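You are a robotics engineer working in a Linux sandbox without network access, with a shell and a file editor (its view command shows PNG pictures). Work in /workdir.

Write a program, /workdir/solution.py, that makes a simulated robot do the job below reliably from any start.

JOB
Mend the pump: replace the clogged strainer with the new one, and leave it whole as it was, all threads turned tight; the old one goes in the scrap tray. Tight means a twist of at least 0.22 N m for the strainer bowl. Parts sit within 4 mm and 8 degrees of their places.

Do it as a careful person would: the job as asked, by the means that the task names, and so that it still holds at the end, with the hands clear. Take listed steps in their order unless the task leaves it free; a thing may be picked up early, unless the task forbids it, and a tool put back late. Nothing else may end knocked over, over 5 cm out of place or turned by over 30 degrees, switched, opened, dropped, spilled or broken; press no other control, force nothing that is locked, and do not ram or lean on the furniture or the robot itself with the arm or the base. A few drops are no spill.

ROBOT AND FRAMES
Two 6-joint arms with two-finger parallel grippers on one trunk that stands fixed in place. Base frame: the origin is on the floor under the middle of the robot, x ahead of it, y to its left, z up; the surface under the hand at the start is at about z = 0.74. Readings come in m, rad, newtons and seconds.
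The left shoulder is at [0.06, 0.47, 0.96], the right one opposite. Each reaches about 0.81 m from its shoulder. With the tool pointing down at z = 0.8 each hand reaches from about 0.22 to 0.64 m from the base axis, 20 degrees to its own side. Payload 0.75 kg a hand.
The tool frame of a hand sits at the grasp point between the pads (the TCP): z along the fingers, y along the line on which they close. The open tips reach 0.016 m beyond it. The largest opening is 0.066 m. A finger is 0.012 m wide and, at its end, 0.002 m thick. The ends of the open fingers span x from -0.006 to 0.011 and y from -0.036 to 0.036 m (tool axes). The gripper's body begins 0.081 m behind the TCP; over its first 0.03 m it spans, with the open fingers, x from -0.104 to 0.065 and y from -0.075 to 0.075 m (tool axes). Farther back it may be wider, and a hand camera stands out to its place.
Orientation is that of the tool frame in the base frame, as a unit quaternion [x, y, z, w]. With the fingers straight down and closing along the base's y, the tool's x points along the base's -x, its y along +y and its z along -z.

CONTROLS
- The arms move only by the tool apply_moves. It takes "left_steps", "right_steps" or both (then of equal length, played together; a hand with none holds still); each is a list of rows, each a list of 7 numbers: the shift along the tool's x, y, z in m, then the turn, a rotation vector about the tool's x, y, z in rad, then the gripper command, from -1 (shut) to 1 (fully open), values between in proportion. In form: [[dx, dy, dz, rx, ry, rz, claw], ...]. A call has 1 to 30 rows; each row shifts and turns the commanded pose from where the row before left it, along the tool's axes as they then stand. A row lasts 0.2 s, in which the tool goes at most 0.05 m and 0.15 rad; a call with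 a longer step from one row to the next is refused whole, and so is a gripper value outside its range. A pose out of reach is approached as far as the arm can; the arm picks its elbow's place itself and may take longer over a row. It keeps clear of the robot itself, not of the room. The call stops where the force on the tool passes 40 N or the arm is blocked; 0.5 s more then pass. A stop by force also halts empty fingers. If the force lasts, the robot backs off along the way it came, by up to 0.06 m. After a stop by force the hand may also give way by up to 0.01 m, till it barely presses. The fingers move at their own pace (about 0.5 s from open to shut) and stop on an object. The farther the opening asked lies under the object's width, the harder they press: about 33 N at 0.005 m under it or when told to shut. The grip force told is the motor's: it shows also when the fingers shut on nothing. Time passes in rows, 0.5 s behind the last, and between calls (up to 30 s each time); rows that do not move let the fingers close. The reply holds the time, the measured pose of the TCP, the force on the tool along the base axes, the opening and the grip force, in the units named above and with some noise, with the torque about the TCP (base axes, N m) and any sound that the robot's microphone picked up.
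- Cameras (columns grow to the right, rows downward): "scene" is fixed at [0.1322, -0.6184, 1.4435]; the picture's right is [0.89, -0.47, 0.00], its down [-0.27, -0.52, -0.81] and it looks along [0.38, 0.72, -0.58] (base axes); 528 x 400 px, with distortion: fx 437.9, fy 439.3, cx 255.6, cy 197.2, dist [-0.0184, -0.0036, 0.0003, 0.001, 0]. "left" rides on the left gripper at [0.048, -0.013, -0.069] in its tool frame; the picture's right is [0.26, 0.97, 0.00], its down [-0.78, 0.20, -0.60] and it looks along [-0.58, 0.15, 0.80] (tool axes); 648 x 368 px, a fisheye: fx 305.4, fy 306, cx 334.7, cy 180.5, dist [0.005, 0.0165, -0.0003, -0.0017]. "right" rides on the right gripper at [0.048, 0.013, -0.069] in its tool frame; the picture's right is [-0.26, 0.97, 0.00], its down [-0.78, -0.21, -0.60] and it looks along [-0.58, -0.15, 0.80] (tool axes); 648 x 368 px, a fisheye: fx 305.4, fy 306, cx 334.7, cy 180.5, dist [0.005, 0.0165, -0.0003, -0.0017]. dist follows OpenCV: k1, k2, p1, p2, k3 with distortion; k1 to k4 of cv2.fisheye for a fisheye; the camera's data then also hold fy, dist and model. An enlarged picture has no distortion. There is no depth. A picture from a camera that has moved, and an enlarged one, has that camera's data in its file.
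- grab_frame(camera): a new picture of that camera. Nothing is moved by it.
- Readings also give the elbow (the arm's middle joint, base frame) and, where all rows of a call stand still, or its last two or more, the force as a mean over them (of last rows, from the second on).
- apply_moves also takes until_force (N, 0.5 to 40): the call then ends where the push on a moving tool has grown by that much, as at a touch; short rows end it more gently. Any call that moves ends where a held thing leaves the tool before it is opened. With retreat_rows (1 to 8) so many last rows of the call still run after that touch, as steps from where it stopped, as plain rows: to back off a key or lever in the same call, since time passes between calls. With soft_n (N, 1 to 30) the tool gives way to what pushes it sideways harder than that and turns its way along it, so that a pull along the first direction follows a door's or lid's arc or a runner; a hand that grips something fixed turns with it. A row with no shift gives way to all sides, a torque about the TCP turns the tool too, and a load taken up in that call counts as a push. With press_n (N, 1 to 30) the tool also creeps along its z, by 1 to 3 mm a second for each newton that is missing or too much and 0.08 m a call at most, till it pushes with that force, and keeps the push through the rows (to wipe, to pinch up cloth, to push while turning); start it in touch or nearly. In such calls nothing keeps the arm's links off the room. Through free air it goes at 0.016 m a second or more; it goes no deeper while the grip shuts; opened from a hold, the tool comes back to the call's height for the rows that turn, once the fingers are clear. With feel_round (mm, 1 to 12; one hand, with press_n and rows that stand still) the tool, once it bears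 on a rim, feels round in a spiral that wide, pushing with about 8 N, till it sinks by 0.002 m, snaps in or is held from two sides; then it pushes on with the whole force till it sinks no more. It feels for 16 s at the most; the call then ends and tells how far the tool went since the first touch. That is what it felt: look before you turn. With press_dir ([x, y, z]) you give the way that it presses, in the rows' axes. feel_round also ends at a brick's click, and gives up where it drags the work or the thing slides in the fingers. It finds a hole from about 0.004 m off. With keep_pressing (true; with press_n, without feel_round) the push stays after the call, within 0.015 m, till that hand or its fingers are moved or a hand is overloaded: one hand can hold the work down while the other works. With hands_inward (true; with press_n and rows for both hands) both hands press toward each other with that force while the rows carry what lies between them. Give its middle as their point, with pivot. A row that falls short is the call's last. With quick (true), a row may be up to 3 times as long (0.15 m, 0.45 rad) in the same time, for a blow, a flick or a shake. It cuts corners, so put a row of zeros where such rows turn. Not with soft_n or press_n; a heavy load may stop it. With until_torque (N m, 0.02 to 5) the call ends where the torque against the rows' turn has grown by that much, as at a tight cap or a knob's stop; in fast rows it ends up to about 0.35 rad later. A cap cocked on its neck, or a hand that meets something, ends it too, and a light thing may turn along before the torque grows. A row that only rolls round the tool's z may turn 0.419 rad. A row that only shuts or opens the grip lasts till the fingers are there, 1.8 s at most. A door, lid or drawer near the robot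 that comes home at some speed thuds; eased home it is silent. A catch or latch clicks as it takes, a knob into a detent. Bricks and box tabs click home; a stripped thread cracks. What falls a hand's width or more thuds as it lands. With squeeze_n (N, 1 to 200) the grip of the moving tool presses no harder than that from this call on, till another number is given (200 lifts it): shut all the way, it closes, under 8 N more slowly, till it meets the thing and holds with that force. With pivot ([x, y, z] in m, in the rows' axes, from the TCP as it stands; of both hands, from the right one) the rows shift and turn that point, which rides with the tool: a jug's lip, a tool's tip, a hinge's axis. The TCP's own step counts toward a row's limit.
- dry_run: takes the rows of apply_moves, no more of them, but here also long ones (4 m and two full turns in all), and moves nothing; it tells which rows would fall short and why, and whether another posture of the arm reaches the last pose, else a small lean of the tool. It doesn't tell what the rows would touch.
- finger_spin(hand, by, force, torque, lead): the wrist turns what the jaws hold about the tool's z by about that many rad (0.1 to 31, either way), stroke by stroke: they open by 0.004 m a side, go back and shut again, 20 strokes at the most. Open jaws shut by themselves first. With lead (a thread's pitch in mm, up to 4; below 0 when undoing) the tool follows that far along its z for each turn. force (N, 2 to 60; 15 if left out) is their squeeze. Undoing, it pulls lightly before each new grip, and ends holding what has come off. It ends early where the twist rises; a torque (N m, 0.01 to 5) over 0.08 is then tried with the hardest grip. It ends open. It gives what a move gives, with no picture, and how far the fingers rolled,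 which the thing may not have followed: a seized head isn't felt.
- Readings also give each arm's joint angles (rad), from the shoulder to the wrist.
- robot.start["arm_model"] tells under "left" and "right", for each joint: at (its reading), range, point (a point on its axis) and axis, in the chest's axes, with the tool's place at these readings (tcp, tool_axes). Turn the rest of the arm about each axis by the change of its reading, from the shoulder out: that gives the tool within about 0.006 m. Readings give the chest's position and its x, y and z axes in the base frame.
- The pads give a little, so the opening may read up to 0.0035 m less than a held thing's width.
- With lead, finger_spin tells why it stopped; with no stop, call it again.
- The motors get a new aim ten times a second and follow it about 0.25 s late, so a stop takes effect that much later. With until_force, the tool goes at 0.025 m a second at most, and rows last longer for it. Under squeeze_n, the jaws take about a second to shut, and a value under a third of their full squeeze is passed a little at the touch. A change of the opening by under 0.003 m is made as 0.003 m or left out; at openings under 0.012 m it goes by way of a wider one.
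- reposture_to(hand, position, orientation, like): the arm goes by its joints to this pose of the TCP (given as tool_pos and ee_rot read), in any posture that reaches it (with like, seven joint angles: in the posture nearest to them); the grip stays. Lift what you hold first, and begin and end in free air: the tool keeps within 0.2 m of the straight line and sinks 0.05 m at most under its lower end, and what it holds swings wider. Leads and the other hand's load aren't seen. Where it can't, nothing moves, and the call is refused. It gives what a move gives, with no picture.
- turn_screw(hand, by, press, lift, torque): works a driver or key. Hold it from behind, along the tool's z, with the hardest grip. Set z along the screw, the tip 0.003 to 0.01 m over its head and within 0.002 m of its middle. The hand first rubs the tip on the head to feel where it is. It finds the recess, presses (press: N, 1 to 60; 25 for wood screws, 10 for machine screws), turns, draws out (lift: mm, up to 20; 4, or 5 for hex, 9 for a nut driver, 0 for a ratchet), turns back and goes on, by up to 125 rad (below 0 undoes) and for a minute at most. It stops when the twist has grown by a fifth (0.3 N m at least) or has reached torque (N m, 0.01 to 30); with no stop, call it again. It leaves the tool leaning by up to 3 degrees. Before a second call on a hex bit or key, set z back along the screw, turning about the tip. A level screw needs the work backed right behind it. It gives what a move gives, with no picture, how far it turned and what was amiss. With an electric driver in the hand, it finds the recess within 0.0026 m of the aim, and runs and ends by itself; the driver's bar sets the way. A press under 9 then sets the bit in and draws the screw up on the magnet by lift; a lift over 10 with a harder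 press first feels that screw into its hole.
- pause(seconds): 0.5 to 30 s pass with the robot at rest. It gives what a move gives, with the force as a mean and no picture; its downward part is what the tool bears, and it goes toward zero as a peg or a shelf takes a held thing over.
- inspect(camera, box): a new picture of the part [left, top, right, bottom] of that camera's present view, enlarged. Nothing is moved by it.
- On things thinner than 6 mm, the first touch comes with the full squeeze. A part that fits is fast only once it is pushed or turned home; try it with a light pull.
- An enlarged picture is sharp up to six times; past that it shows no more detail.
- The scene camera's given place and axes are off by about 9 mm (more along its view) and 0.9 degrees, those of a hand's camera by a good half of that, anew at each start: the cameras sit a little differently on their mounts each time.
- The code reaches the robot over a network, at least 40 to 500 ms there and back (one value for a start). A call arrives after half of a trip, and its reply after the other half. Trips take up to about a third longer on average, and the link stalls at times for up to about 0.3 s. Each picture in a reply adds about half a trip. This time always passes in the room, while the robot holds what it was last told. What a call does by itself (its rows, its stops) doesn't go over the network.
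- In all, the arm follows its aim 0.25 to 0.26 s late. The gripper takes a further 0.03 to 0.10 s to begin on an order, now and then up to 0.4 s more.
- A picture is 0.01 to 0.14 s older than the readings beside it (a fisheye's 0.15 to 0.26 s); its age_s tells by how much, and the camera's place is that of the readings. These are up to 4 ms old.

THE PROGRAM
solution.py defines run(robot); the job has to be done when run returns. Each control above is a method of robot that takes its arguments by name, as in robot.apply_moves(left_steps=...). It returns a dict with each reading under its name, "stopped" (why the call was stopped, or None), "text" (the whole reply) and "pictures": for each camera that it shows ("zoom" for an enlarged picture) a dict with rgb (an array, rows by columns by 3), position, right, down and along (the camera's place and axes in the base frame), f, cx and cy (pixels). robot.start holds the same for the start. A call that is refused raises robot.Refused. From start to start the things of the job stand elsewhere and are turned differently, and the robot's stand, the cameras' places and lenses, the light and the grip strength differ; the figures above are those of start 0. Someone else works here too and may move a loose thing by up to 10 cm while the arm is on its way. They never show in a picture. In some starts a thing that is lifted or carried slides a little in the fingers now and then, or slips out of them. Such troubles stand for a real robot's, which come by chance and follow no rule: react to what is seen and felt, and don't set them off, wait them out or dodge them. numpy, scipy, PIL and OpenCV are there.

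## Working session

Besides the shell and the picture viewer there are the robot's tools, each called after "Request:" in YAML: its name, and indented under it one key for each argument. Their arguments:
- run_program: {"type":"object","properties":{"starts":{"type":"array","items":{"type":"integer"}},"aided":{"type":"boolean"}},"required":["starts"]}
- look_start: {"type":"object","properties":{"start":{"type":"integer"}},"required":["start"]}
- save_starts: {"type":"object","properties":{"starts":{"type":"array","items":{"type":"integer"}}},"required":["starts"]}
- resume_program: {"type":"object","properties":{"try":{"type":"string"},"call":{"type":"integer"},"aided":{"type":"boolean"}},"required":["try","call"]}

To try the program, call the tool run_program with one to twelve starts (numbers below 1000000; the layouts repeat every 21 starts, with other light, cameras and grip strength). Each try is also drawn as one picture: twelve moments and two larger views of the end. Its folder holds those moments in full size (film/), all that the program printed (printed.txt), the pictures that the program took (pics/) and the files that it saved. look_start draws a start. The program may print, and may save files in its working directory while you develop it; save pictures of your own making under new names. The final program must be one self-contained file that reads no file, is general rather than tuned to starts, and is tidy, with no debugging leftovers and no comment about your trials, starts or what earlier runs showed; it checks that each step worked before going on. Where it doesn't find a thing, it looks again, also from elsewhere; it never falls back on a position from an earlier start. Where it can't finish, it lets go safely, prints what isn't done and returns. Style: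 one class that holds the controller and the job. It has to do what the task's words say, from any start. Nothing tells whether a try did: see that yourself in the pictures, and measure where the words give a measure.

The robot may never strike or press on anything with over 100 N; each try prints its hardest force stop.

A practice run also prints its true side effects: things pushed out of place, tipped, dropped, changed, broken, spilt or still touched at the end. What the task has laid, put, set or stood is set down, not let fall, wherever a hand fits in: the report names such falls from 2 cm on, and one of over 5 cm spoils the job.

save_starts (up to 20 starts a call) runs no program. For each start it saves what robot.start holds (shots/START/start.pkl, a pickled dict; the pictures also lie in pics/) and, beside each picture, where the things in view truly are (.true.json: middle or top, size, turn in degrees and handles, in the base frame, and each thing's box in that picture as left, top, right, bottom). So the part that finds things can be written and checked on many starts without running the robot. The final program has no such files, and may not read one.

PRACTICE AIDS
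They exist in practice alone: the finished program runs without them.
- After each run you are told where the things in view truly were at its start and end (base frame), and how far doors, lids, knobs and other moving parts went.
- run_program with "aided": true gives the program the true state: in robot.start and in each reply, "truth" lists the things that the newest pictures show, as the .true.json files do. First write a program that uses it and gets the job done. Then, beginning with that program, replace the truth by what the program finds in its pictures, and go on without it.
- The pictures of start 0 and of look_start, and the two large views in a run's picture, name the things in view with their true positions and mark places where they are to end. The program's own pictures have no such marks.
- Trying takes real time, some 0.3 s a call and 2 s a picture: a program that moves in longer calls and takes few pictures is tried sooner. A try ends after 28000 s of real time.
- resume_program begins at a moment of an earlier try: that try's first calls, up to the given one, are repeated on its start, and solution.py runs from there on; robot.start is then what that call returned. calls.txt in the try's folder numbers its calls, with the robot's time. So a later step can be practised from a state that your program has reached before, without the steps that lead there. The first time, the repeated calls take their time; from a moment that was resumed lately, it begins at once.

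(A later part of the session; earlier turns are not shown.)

View /workdir/pics/a.png

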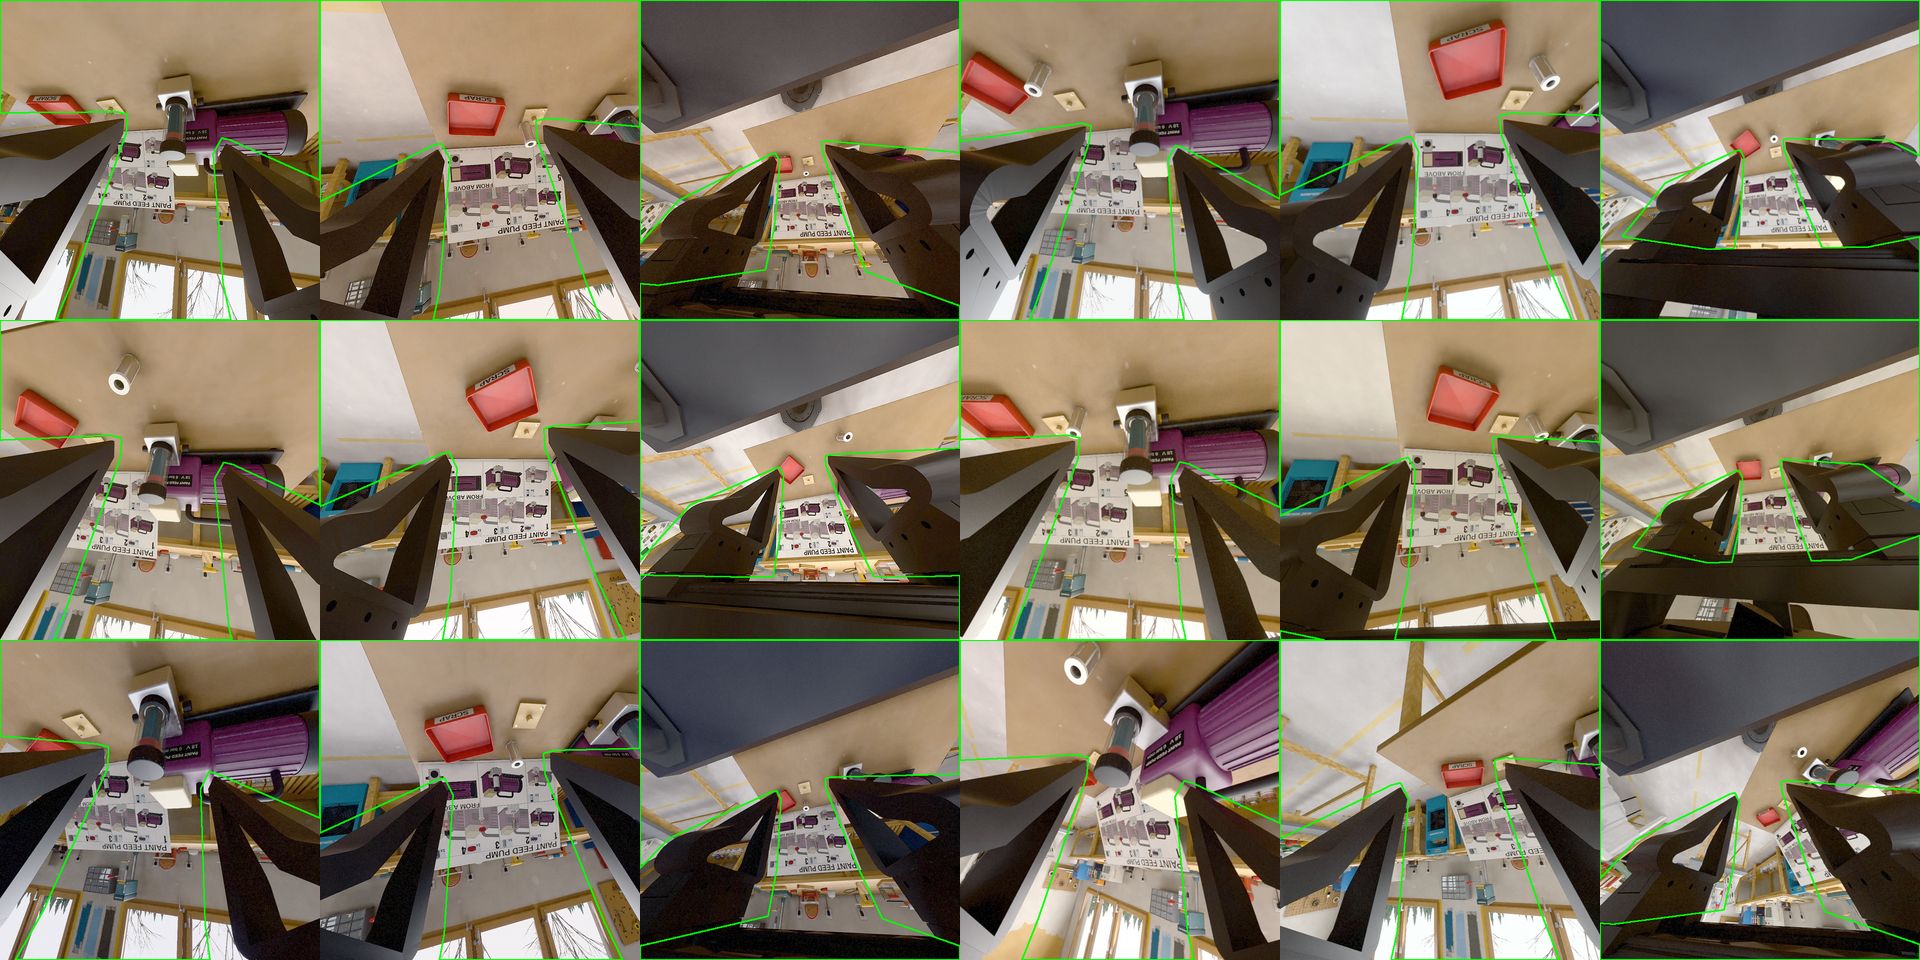

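```bash
cd /workdir && ls -la . src && cat build.py && cat src/00_head.py src/10_motion.py
```

```text
.:
total 4196
drwxr-xr-x  8 agent agent    4096 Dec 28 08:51 .
drwxr-xr-x 22 root  root     4096 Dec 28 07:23 ..
drwxr-xr-x  2 agent agent    4096 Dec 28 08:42 __pycache__
-rw-r--r--  1 agent agent    1115 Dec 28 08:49 box.py
-rw-r--r--  1 agent agent     119 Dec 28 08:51 build.py
-rw-r--r--  1 agent agent 2071332 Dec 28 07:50 cal3.pkl
-rw-r--r--  1 agent agent 2071209 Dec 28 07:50 cal4.pkl
-rw-r--r--  1 agent agent   17820 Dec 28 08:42 core.py
-rw-r--r--  1 agent agent     327 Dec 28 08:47 data.py
-rw-r--r--  1 agent agent    2374 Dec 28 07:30 dev.py
-rw-r--r--  1 agent agent    2211 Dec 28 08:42 devc.py
-rw-r--r--  1 agent agent    1835 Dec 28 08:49 dims.py
-rw-r--r--  1 agent agent     779 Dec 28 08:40 fr.py
-rw-r--r--  1 agent agent    1187 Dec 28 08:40 fr2.py
-rw-r--r--  1 agent agent    1577 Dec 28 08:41 fr3.py
-rw-r--r--  1 agent agent   19343 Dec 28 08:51 job.py
-rw-r--r--  1 agent agent    2610 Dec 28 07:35 kin.py
-rw-r--r--  1 agent agent     700 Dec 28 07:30 mont.py
-rw-r--r--  1 agent agent     676 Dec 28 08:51 off.py
-rw-r--r--  1 agent agent     378 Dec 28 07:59 ortho.py
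drwxr-xr-x  2 agent agent    4096 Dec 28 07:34 pics
-rw-r--r--  1 agent agent     546 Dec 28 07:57 plot.py
drwxr-xr-x 37 agent agent    4096 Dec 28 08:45 runs
-rw-r--r--  1 agent agent    1050 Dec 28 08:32 sc.py
-rw-r--r--  1 agent agent    4892 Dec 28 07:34 sfm.py
drwxr-xr-x 22 agent agent    4096 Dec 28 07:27 shots
-rw-r--r--  1 agent agent    1017 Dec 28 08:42 solution.py
drwxr-xr-x  2 agent agent    4096 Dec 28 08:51 src
drwxr-xr-x  3 agent agent    4096 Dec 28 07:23 start0
-rw-r--r--  1 agent agent     704 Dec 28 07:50 viz.py

src:
total 36
drwxr-xr-x 2 agent agent 4096 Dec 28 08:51 .
drwxr-xr-x 8 agent agent 4096 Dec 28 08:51 ..
-rw-r--r-- 1 agent agent 4982 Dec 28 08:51 00_head.py
-rw-r--r-- 1 agent agent 6436 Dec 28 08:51 10_motion.py
-rw-r--r-- 1 agent agent 6013 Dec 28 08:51 20_pictures.py
-rw-r--r-- 1 agent agent 1912 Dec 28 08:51 30_bench.py
import glob
open('/workdir/job.py','w').write(''.join(open(f).read() for f in sorted(glob.glob('/workdir/src/*.py'))))
"""Replace the clogged strainer of the paint feed pump.

The arms calibrate themselves from their own pictures, map the bench, take the bowl, spring, disc and
old strainer off the rod, put the old strainer in the scrap tray, and build the pump up again.
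A part's pose has its origin in the middle of the part's top face and its z axis out of that face.
"""
from types import SimpleNamespace

import cv2
import numpy as np
from scipy.optimize import least_squares
from scipy.spatial.transform import Rotation

UP = np.array([0.0, 0.0, 1.0])
SIDE = {'left': 1.0, 'right': -1.0}
JOINTS = [0, 1, 3, 4, 5, 6]
# Lag of each joint behind its aim: a fixed share and one that grows with the tool's lever arm.
FRICTION = np.array([[2.5, 2.7, 7.3, 1.8, 3.2, 3.8], [0, 34, 0, 0, 0, 0]]) / 1000
SAG = np.array([[0, -3.8, 4.6, 0, 2.3, 0], [0, 60, 0, 0, 30, 0]]) / 1000
WRIST, REACH, MAX_OPENING = 0.2, 0.592, 0.066
# Corners of a finger in the tool frame, y counted outward from its pad.
FINGER = [(x, y, z) for xs, ys, z in [((-0.004, 0.009), (-0.002, 0.004), 0.019), ((-0.028, 0.03), (-0.002, 0.022), -0.048),
                                      ((-0.028, 0.025), (-0.002, 0.022), -0.07)] for x in xs for y in ys]
WIDE, FULL = (100, 0, 548, 368), (0, 0, 648, 368)
CELL = 0.002
GRID = np.stack(np.meshgrid(np.arange(0.16, 0.86, CELL), np.arange(-0.6, 0.6, CELL), indexing='ij'), axis=-1)

BOWL, SPRING, DISC, OLD, NEW, ROD = 'bowl', 'spring', 'sealing disc', 'old strainer', 'new strainer', 'rod'
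# top: height of the top face over the bench when fitted; depth: how far under that face the grasp point goes;
# rims: (depth, radius, arc) of the circles that show as edges; walls: (from depth, to depth, radius).
STRAINER = dict(radius=0.015, hole=0.0076, height=0.07, top=0.139, depth=0.009, squeeze=20,
                rims=[(0, 0.015, 'all'), (0, 0.0076, 'all'), (0.07, 0.015, 'near')], walls=[(0.005, 0.07, 0.0148)])
PARTS = {
    BOWL: SimpleNamespace(radius=0.0255, hole=0, height=0.129, top=0.184, depth=0.012, squeeze=200, colour='black',
                          rims=[(0.001, 0.0252, 'far'), (0.022, 0.0255, 'near'), (0.129, 0.026, 'near')],
                          walls=[(0.002, 0.022, 0.0255), (0.113, 0.129, 0.026)]),
    SPRING: SimpleNamespace(radius=0.0118, hole=0.0094, height=0.024, top=0.175, depth=0.006, squeeze=20, colour='white',
                            rims=[(0.001, 0.0118, 'far'), (0.001, 0.0094, 'all'), (0.023, 0.0118, 'near')],
                            walls=[(0.002, 0.023, 0.0118)]),
    DISC: SimpleNamespace(radius=0.0175, hole=0.0076, height=0.012, top=0.151, depth=-0.005, squeeze=20, colour='red',
                          rims=[(0, 0.0175, 'all'), (0, 0.0076, 'all'), (0.012, 0.0175, 'near')], walls=[(0, 0.012, 0.0175)]),
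    OLD: SimpleNamespace(colour='teal', **STRAINER),
    NEW: SimpleNamespace(colour='white', **STRAINER),
    ROD: SimpleNamespace(radius=0.007, hole=0, height=0.098, top=0.167, colour='white',
                         rims=[(0, 0.004, 'all')], walls=[(0.012, 0.026, 0.0069)]),
}
THREAD_LEAD = 0.003 / (2 * np.pi)
TIGHT = 0.4
# Boxes (low corner, high corner) round the pump, from the foot of its rod: x to the back, y along the motor.
PUMP = [((-0.037, -0.037, 0), (0.06, 0.037, 0.056)), ((0.005, -0.062, 0), (0.04, 0.062, 0.045)),
        ((0.06, -0.045, 0), (0.195, 0.295, 0.16)), ((0.08, -0.04, 0), (0.17, 0.25, 0.193))]


def turn(vector):
    return cv2.Rodrigues(np.array(vector, float))[0]


def rotvec(matrix):
    return Rotation.from_matrix(matrix).as_rotvec()


def unit(vectors):
    return vectors / np.linalg.norm(vectors, axis=-1, keepdims=True)


def frame(position, rotation=np.eye(3)):
    out = np.eye(4)
    out[:3, :3], out[:3, 3] = rotation, position
    return out


def apply(pose, points):
    return np.asarray(points) @ pose[:3, :3].T + pose[:3, 3]


def raised(pose, height):
    return frame(UP * height) @ pose


def downward(position, yaw=0.0, pitch=0.0, roll=0.0):
    """Tool pose with the fingers down and the camera facing `yaw`; `pitch` swings the fingers that way."""
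    return frame(position, turn(UP * yaw) @ np.diag([-1.0, 1.0, -1.0]) @ turn([0, -pitch, 0]) @ turn([roll, 0, 0]))


def ramp(value, low, high):
    return np.clip((value - low) / (high - low), 0, 1)


class PumpRepair:
    def __init__(self, robot):
        self.robot = robot
        self.state = dict(robot.start)
        self.offsets = {hand: np.zeros(6) for hand in SIDE}
        self.command = {hand: self.tool(hand) for hand in SIDE}
        self.mount = {hand: np.linalg.inv(self.tool(hand)) @ self.given(robot.start['pictures'][hand]) for hand in SIDE}
        self.camera = dict(self.mount)
        self.width = dict.fromkeys(SIDE, MAX_OPENING)
        self.table = 0.74
        self.table_tint = None
        self.room = None
        self.pump = None
        self.tray = None
        self.main = None
        self.where = {}
        self.fitted = [ROD, OLD, DISC, SPRING, BOWL]
        self.held = None

    # ---- kinematics

    def forward(self, hand, q):
        """Tool pose and Jacobian at joint angles q."""
        model = self.robot.start['arm_model'][hand]
        moved = frame(self.robot.start['chest position'])
        axes, points = [], []
        for angle, joint in zip(q, JOINTS):
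            axis, point = unit(np.array(model['axis'][joint])), np.array(model['point'][joint])
            axes.append(moved[:3, :3] @ axis)
            points.append(apply(moved, point))
            rotation = turn(axis * (angle - model['at'][joint]))
            moved = moved @ frame(point - rotation @ point, rotation)
        left, _, right = np.linalg.svd(np.transpose(model['tool_axes']))
        tool = moved @ frame(model['tcp'], left @ right)
        return tool, np.vstack([np.cross(axes, tool[:3, 3] - np.array(points)).T, np.transpose(axes)])

    def inverse(self, hand, tool, seed):
        q = np.array(seed, float)
        for _ in range(60):
            now, jacobian = self.forward(hand, q)
            error = np.r_[tool[:3, 3] - now[:3, 3], rotvec(tool[:3, :3] @ now[:3, :3].T)]
            if np.abs(error).max() < 1e-6:
                return q
            step = np.linalg.solve(jacobian.T @ jacobian + 1e-7 * np.eye(6), jacobian.T @ error)
            q += step * min(1.0, 0.3 / np.abs(step).max())
            q[2] = max(q[2], 0.1)
        raise RuntimeError(f'the {hand} hand cannot reach {tool[:3, 3].round(3)}')

    def posture(self, hand, tool):
        """The elbow-up joint angles of a pose, with the wrist's roll in its middle turn."""
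        bearing = self.bearing(hand, tool[:3, 3] - WRIST * tool[:3, 2])
        roll = np.angle(complex(tool[1, 1], -tool[0, 1]) * np.exp(-1j * bearing))
        q = self.inverse(hand, tool, [-bearing, 0.4, 1.2, 0.0, 1.3, roll])
        q[5] = np.angle(np.exp(1j * q[5]))
        return q

    def joints(self, hand):
        return np.array(self.state[hand + '_joint angles'])[JOINTS] + self.offsets[hand]

    def tool(self, hand):
        return self.forward(hand, self.joints(hand))[0]

    def shoulder(self, hand):
        return np.add(self.robot.start['chest position'], self.robot.start['arm_model'][hand]['point'][1])

    def bearing(self, hand, point):
        away = point - self.shoulder(hand)
        return np.arctan2(away[1], away[0])

    def stretch(self, hand, tools):
        """Distance from the shoulder to the wrist."""
        return np.linalg.norm(tools[..., :3, 3] - WRIST * tools[..., :3, 2] - self.shoulder(hand), axis=-1)

    # ---- motion

    def anchor(self, hand):
        """Give the arm an absolute aim, so that the relative rows start from a known pose."""
        here = self.forward(hand, self.joints(hand) - self.offsets[hand])[0]
        position, orientation = here[:3, 3].round(4), Rotation.from_matrix(here[:3, :3]).as_quat().round(4)
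        self.state.update(self.robot.reposture_to(hand=hand, position=position.tolist(), orientation=orientation.tolist(),
                                                  like=self.state[hand + '_joint angles']))
        self.command[hand] = frame(position, Rotation.from_quat(orientation).as_matrix())

    def send(self, hand, commands, **options):
        rows, claw = [], 2 * self.width[hand] / MAX_OPENING - 1
        reached = self.command[hand]
        for command in commands:
            step = np.linalg.inv(reached) @ command
            row = np.r_[step[:3, 3], rotvec(step[:3, :3]), claw].round(4)
            rows.append(row.tolist())
            reached = reached @ frame(row[:3], turn(row[3:6]))
        self.state.update(self.robot.apply_moves(**{hand + '_steps': rows}, **options))
        if self.state['stopped']:
            reached = self.forward(hand, self.joints(hand) - self.offsets[hand])[0]
        self.command[hand] = reached
        return not self.state['stopped']

    def follow(self, hand, path, **options):
        """Play a joint path, leading each joint by its sag and friction; tell whether it ran to its end."""
        steps = np.diff(path, axis=0)
        ways = np.sign(steps) * (np.abs(steps) > 0.001 / len(steps))
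        commands = []
        for q, way in [*zip(path[1:], ways), *[(path[-1], ways[-1])] * 2, (path[-1], 0)]:
            lever = -self.forward(hand, q)[1][2]
            lead = way * (FRICTION[0] + FRICTION[1] * lever) - (SAG[0] + SAG[1] * lever)
            commands.append(self.forward(hand, q + lead - self.offsets[hand])[0])
        return all(self.send(hand, commands[i:i + 30], **options) for i in range(0, len(commands), 30))

    def line(self, hand, q, goal, step):
        """Joint path along a straight line from posture q to a pose."""
        start = self.forward(hand, q)[0]
        shift, spin = goal[:3, 3] - start[:3, 3], rotvec(goal[:3, :3] @ start[:3, :3].T)
        count = int(max(np.linalg.norm(shift) / step, np.linalg.norm(spin) / 0.1)) + 1
        path = [q]
        for share in np.arange(1, count + 1) / count:
            path.append(self.inverse(hand, frame(start[:3, 3] + shift * share, turn(spin * share) @ start[:3, :3]), path[-1]))
        return path

    def move(self, hand, *goals, step=0.02, **options):
        path = [self.joints(hand)]
        for goal in goals:
            path += self.line(hand, path[-1], goal, step)[1:]
        return self.follow(hand, path, **options)

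    def settle(self, hand, goal, tolerance=0.001):
        trim = np.zeros(3)
        for _ in range(4):
            miss = self.tool(hand)[:3, 3] - goal[:3, 3]
            if np.linalg.norm(miss * [1, 1, 0.5]) < tolerance:
                return
            trim -= 0.3 * np.clip(miss, -0.003, 0.003)
            self.move(hand, frame(trim) @ goal)

    def roll(self, hand, start, angle, lead=0.0, step=0.12, **options):
        """Turn the tool from pose `start` about the rod, rising by `lead` a radian; return the pose aimed at."""
        axis = frame(self.pump[:3, 3])
        count = int(abs(angle) / step) + 1
        path = [self.joints(hand)]
        for turned in np.arange(1, count + 1) / count * angle:
            goal = axis @ frame(UP * lead * turned, turn(UP * turned)) @ np.linalg.inv(axis) @ start
            path.append(self.inverse(hand, goal, path[-1]))
        self.follow(hand, path, **options)
        return goal

    def set_width(self, hand, width, squeeze=200):
        self.width[hand] = min(width, MAX_OPENING)
        self.send(hand, [self.command[hand]], squeeze_n=squeeze)
```

```bash
cd /workdir && cat src/20_pictures.py src/30_bench.py off.py viz.py mont.py
```

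```text
    # ---- pictures

    @staticmethod
    def given(picture):
        return frame(picture['position'], turn(rotvec(np.c_[picture['right'], picture['down'], picture['along']])))

    def look(self, hand, box=WIDE):
        picture = self.robot.inspect(camera=hand, box=[int(round(edge)) for edge in box])['pictures']['zoom']
        view = SimpleNamespace(hand=hand, rgb=picture['rgb'], f=picture['f'], middle=np.array([picture['cx'], picture['cy']]),
                               given=self.given(picture), reading=self.joints(hand) - self.offsets[hand],
                               width=self.state[hand + '_opening'], cache={})
        return self.pose_view(view)

    def pose_view(self, view):
        hand = view.hand
        view.q = self.inverse(hand, view.given @ np.linalg.inv(self.mount[hand]), view.reading)
        view.tool = self.forward(hand, view.q + self.offsets[hand])[0]
        view.camera = view.tool @ self.camera[hand]
        return view

    def look_at(self, hand, point, radius):
        """An enlarged picture of a ball round `point`."""
        lens = self.robot.start['pictures'][hand]
        local = apply(np.linalg.inv(self.tool(hand) @ self.camera[hand]), point)
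        angle = np.arctan2(np.hypot(*local[:2]), local[2])
        size = np.array(lens['rgb'].shape[1::-1])
        half = np.clip(lens['f'] * np.arctan(radius / np.linalg.norm(local)), 40, size[1] / 2)
        middle = np.clip([lens['cx'], lens['cy']] + lens['f'] * angle * unit(local[:2]), half, size - half)
        return self.look(hand, np.r_[middle - half, middle + half])

    @staticmethod
    def project(view, points):
        local = apply(np.linalg.inv(view.camera), points)
        return local[..., :2] / np.maximum(local[..., 2:], 1e-3) * view.f + view.middle

    def sample(self, view, image, points):
        """Values of a picture-sized image at a two-dimensional array of points; zero outside the picture."""
        return cv2.remap(image, self.project(view, points).astype(np.float32), None, cv2.INTER_LINEAR)

    # ---- calibration

    def survey(self, hand):
        """Pictures of the bench from postures that turn every joint."""
        side, views = SIDE[hand], []
        for x, y, height, yaw, pitch, roll in [
                (0.30, 0.12, 0.34, -0.3, 0.0, 0.0), (0.27, 0.06, 0.29, 0.2, -0.35, 0.0), (0.38, 0.12, 0.28, 0.5, 0.0, 0.0),
                (0.44, 0.20, 0.29, -0.2, 0.35, 0.0), (0.40, 0.16, 0.27, -0.9, 0.0, 0.0), (0.30, 0.10, 0.26, -0.5, -0.1, 0.3),
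                (0.28, 0.22, 0.26, -0.4, 0.45, 0.0), (0.27, 0.24, 0.36, -0.5, -0.3, 0.0), (0.40, 0.32, 0.34, -1.0, 0.0, 0.0),
                (0.33, 0.30, 0.30, -0.3, 0.0, -0.3), (0.32, 0.20, 0.26, 0.2, 0.0, 0.0), (0.32, 0.20, 0.32, -0.5, -0.2, 0.0)]:
            self.move(hand, downward([x, y * side, self.table + height], yaw * side, pitch, roll * side), step=0.03)
            self.state.update(self.robot.pause(seconds=0.5))
            views.append(self.look(hand))
        return views

    @staticmethod
    def matches(views):
        """Rows of (view, other view, ray, other ray) for features that two pictures share."""
        sift, matcher = cv2.SIFT_create(1200, contrastThreshold=0.015, enable_precise_upscale=True), cv2.BFMatcher()
        features, pairs = [], []
        for view in views:
            points, codes = sift.detectAndCompute(cv2.cvtColor(view.rgb, cv2.COLOR_RGB2GRAY), None)
            flat = (cv2.KeyPoint_convert(points) - view.middle) / view.f
            features.append((unit(np.c_[flat, np.ones(len(flat))]), np.sqrt(codes / codes.sum(1, keepdims=True))))
        for i, (rays, codes) in enumerate(features):
            for j, (other_rays, other_codes) in enumerate(features[:i]):
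                found = [(rays[a.queryIdx], other_rays[a.trainIdx]) for a, b in matcher.knnMatch(codes, other_codes, k=2)
                         if a.distance < 0.75 * b.distance]
                if len(found) >= 15:
                    pairs += [(i, j, *u, *v) for u, v in found if np.linalg.norm(u - v) > 0.01]
        return np.array(pairs)

    def calibrate(self, hand, views):
        """Find the joint offsets and the camera mount that make the matched rays of all pictures meet."""
        mounts = np.array([np.linalg.inv(self.forward(hand, view.reading)[0]) @ view.given for view in views])
        mount = self.mount[hand] = frame(np.median(mounts[:, :3, 3], axis=0), Rotation.from_matrix(mounts[:, :3, :3]).mean().as_matrix())
        angles = [self.pose_view(view).q for view in views]
        pairs = self.matches(views)
        if len(pairs) < 300:
            raise RuntimeError(f'the {hand} camera sees too little to be calibrated')
        i, j = pairs[:, :2].astype(int).T
        spread = np.array([0.03, 0.003, 0.01, 0.06, 0.04, 0.06] + [0.004] * 3 + [0.008] * 3)
        drift = self.forward(hand, angles[-1])[1][:3] * spread[:6] / 0.005

        def misses(x):
            x = x * spread
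            cameras = np.array([self.forward(hand, q + x[:6])[0] for q in angles]) @ mount @ frame(x[6:9], turn(x[9:]))
            a = np.einsum('nij,nj->ni', cameras[i, :3, :3], pairs[:, 2:5])
            b = np.einsum('nij,nj->ni', cameras[j, :3, :3], pairs[:, 5:8])
            base = cameras[i, :3, 3] - cameras[j, :3, 3]
            across_a, across_b = np.cross(base, a), np.cross(base, b)
            return (across_a * b).sum(1) / np.sqrt((across_a ** 2 + across_b ** 2).sum(1))

        x = np.zeros(12)
        for scale in np.repeat([0.02, 0.008, 0.003, 0.0015, 0.001], 3):
            weight = 1 / (1 + (misses(x) / scale) ** 2) / (6 * scale)
            x = least_squares(lambda y: np.r_[misses(y) * weight, drift @ y[:6], y], x, max_nfev=3).x
        if np.mean(np.abs(misses(x)) < 0.002) < 0.3:
            raise RuntimeError(f'the pictures of the {hand} camera do not agree with each other')
        x *= spread
        self.offsets[hand], self.camera[hand] = x[:6], mount @ frame(x[6:9], turn(x[9:]))
        for view in views:
            self.pose_view(view)

    # ---- the bench

    def tint(self, rgb, colour):
        """How well each pixel fits a named colour, from 0 to 1."""
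        red, green, blue = np.moveaxis(np.log(rgb.astype(np.float32) + 6), -1, 0)
        light = np.maximum(red, np.maximum(green, blue))
        grey = ramp(light - np.minimum(red, np.minimum(green, blue)), 0.45, 0.25)
        if colour == 'red':
            return ramp(red - green, 0.55, 0.8) * ramp(blue - green, 0.35, 0.15)
        if colour == 'purple':
            return ramp(red - green, 0.2, 0.4) * ramp(blue - green, 0.1, 0.3)
        if colour == 'teal':
            return ramp(np.minimum(green, blue) - red, 0.1, 0.3)
        if colour == 'white':
            return grey * ramp(light, 4.5, 5.0)
        if colour == 'black':
            return np.maximum(grey * ramp(light, 5.3, 4.9), ramp(light, 3.8, 3.3))
        return ramp(np.hypot(red - green - self.table_tint[0], blue - green - self.table_tint[1]), 0.3, 0.18)

    def flatten(self, view, height, grid=GRID):
        """The picture laid on a level plane over the bench, and where that is neither outside it nor behind a finger."""
        points = np.dstack([grid, np.full(grid.shape[:2], self.table + height)])
        return self.sample(view, cv2.GaussianBlur(view.rgb, (0, 0), 0.7), points), self.sample(view, self.unhidden(view), points) > 0.99

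    def unhidden(self, view):
        """Mask of the pixels that the hand's own fingers leave free."""
        if 'free' not in view.cache:
            free = np.ones(view.rgb.shape[:2], np.float32)
            for side in (1, -1):
                corners = [(x, side * (view.width / 2 + y), z) for x, y, z in FINGER]
                pixels = self.project(view, apply(view.tool, corners))
                cv2.fillConvexPoly(free, cv2.convexHull(pixels.clip(-9000, 9000).astype(np.int32)), 0)
            view.cache['free'] = free
        return view.cache['free']

import pickle,glob,time
from job import *
from viz import sheet,Fake
from PIL import Image
np.set_printoptions(precision=2,suppress=True,linewidth=200)
STARTS=[0,1,2,5,6,7,8,10,11,13,15,16,17]
def load(s):
    f=sorted(glob.glob(f'/workdir/runs/01[89]_start{s}/v.pkl'))[-1]
    start,V,o,cam,m,truth=pickle.load(open(f,'rb'))
    c=PumpRepair(Fake(start));c.offsets,c.camera,c.mount=o,cam,m
    W={}
    for k,vs in V.items():
        W[k]=[SimpleNamespace(hand=v['hand'],rgb=cv2.imdecode(v['rgb'],1),f=v['f'],middle=np.array([v['cx'],v['cy']]),given=v['given'],reading=v['q'],q=v['q'],tool=v['tool'],camera=v['camera'],width=0.066,cache={}) for v in vs]
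    return c,W,truth
import numpy as np,cv2
from PIL import Image
from core import *
def draw(c,v,outline,col=(0,255,0),im=None):
    im=v['rgb'].copy() if im is None else im
    for p in c.trace(v,outline)[1]:
        if np.abs(p).max()<5000: cv2.circle(im,tuple(np.round(p*16).astype(int)),20,col,-1,cv2.LINE_AA,4)
    return im
def sheet(ims,cols=4,size=450,out='/workdir/pics/a.png'):
    cols=min(cols,len(ims))
    W=Image.new('RGB',(size*cols,size*((len(ims)+cols-1)//cols)))
    for k,i in enumerate(ims): W.paste(Image.fromarray(np.ascontiguousarray(i)).resize((size,int(size*i.shape[0]/i.shape[1])),Image.LANCZOS),(size*(k%cols),size*(k//cols)))
    W.save(out)
class Fake:
    def __init__(s,start): s.start=start
import sys,glob
from PIL import Image, ImageDraw
def mont(files,out='/workdir/pics/a.png',cols=3,scale=1.0):
    ims=[Image.open(f).convert('RGB') for f in files]
    if scale!=1: ims=[i.resize((int(i.width*scale),int(i.height*scale)),Image.LANCZOS) for i in ims]
    w=max(i.width for i in ims);h=max(i.height for i in ims)
    cols=min(cols,len(ims))
    W=Image.new('RGB',(w*cols,h*((len(ims)+cols-1)//cols)))
    for k,i in enumerate(ims):
        ImageDraw.Draw(i).text((3,3),files[k].split('/')[-1],fill=(0,255,0))
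        W.paste(i,(w*(k%cols),h*(k//cols)))
    W.save(out)
if __name__=='__main__':
    cols=int(sys.argv[1]); scale=float(sys.argv[2]); mont(sys.argv[3:],cols=cols,scale=scale)
```

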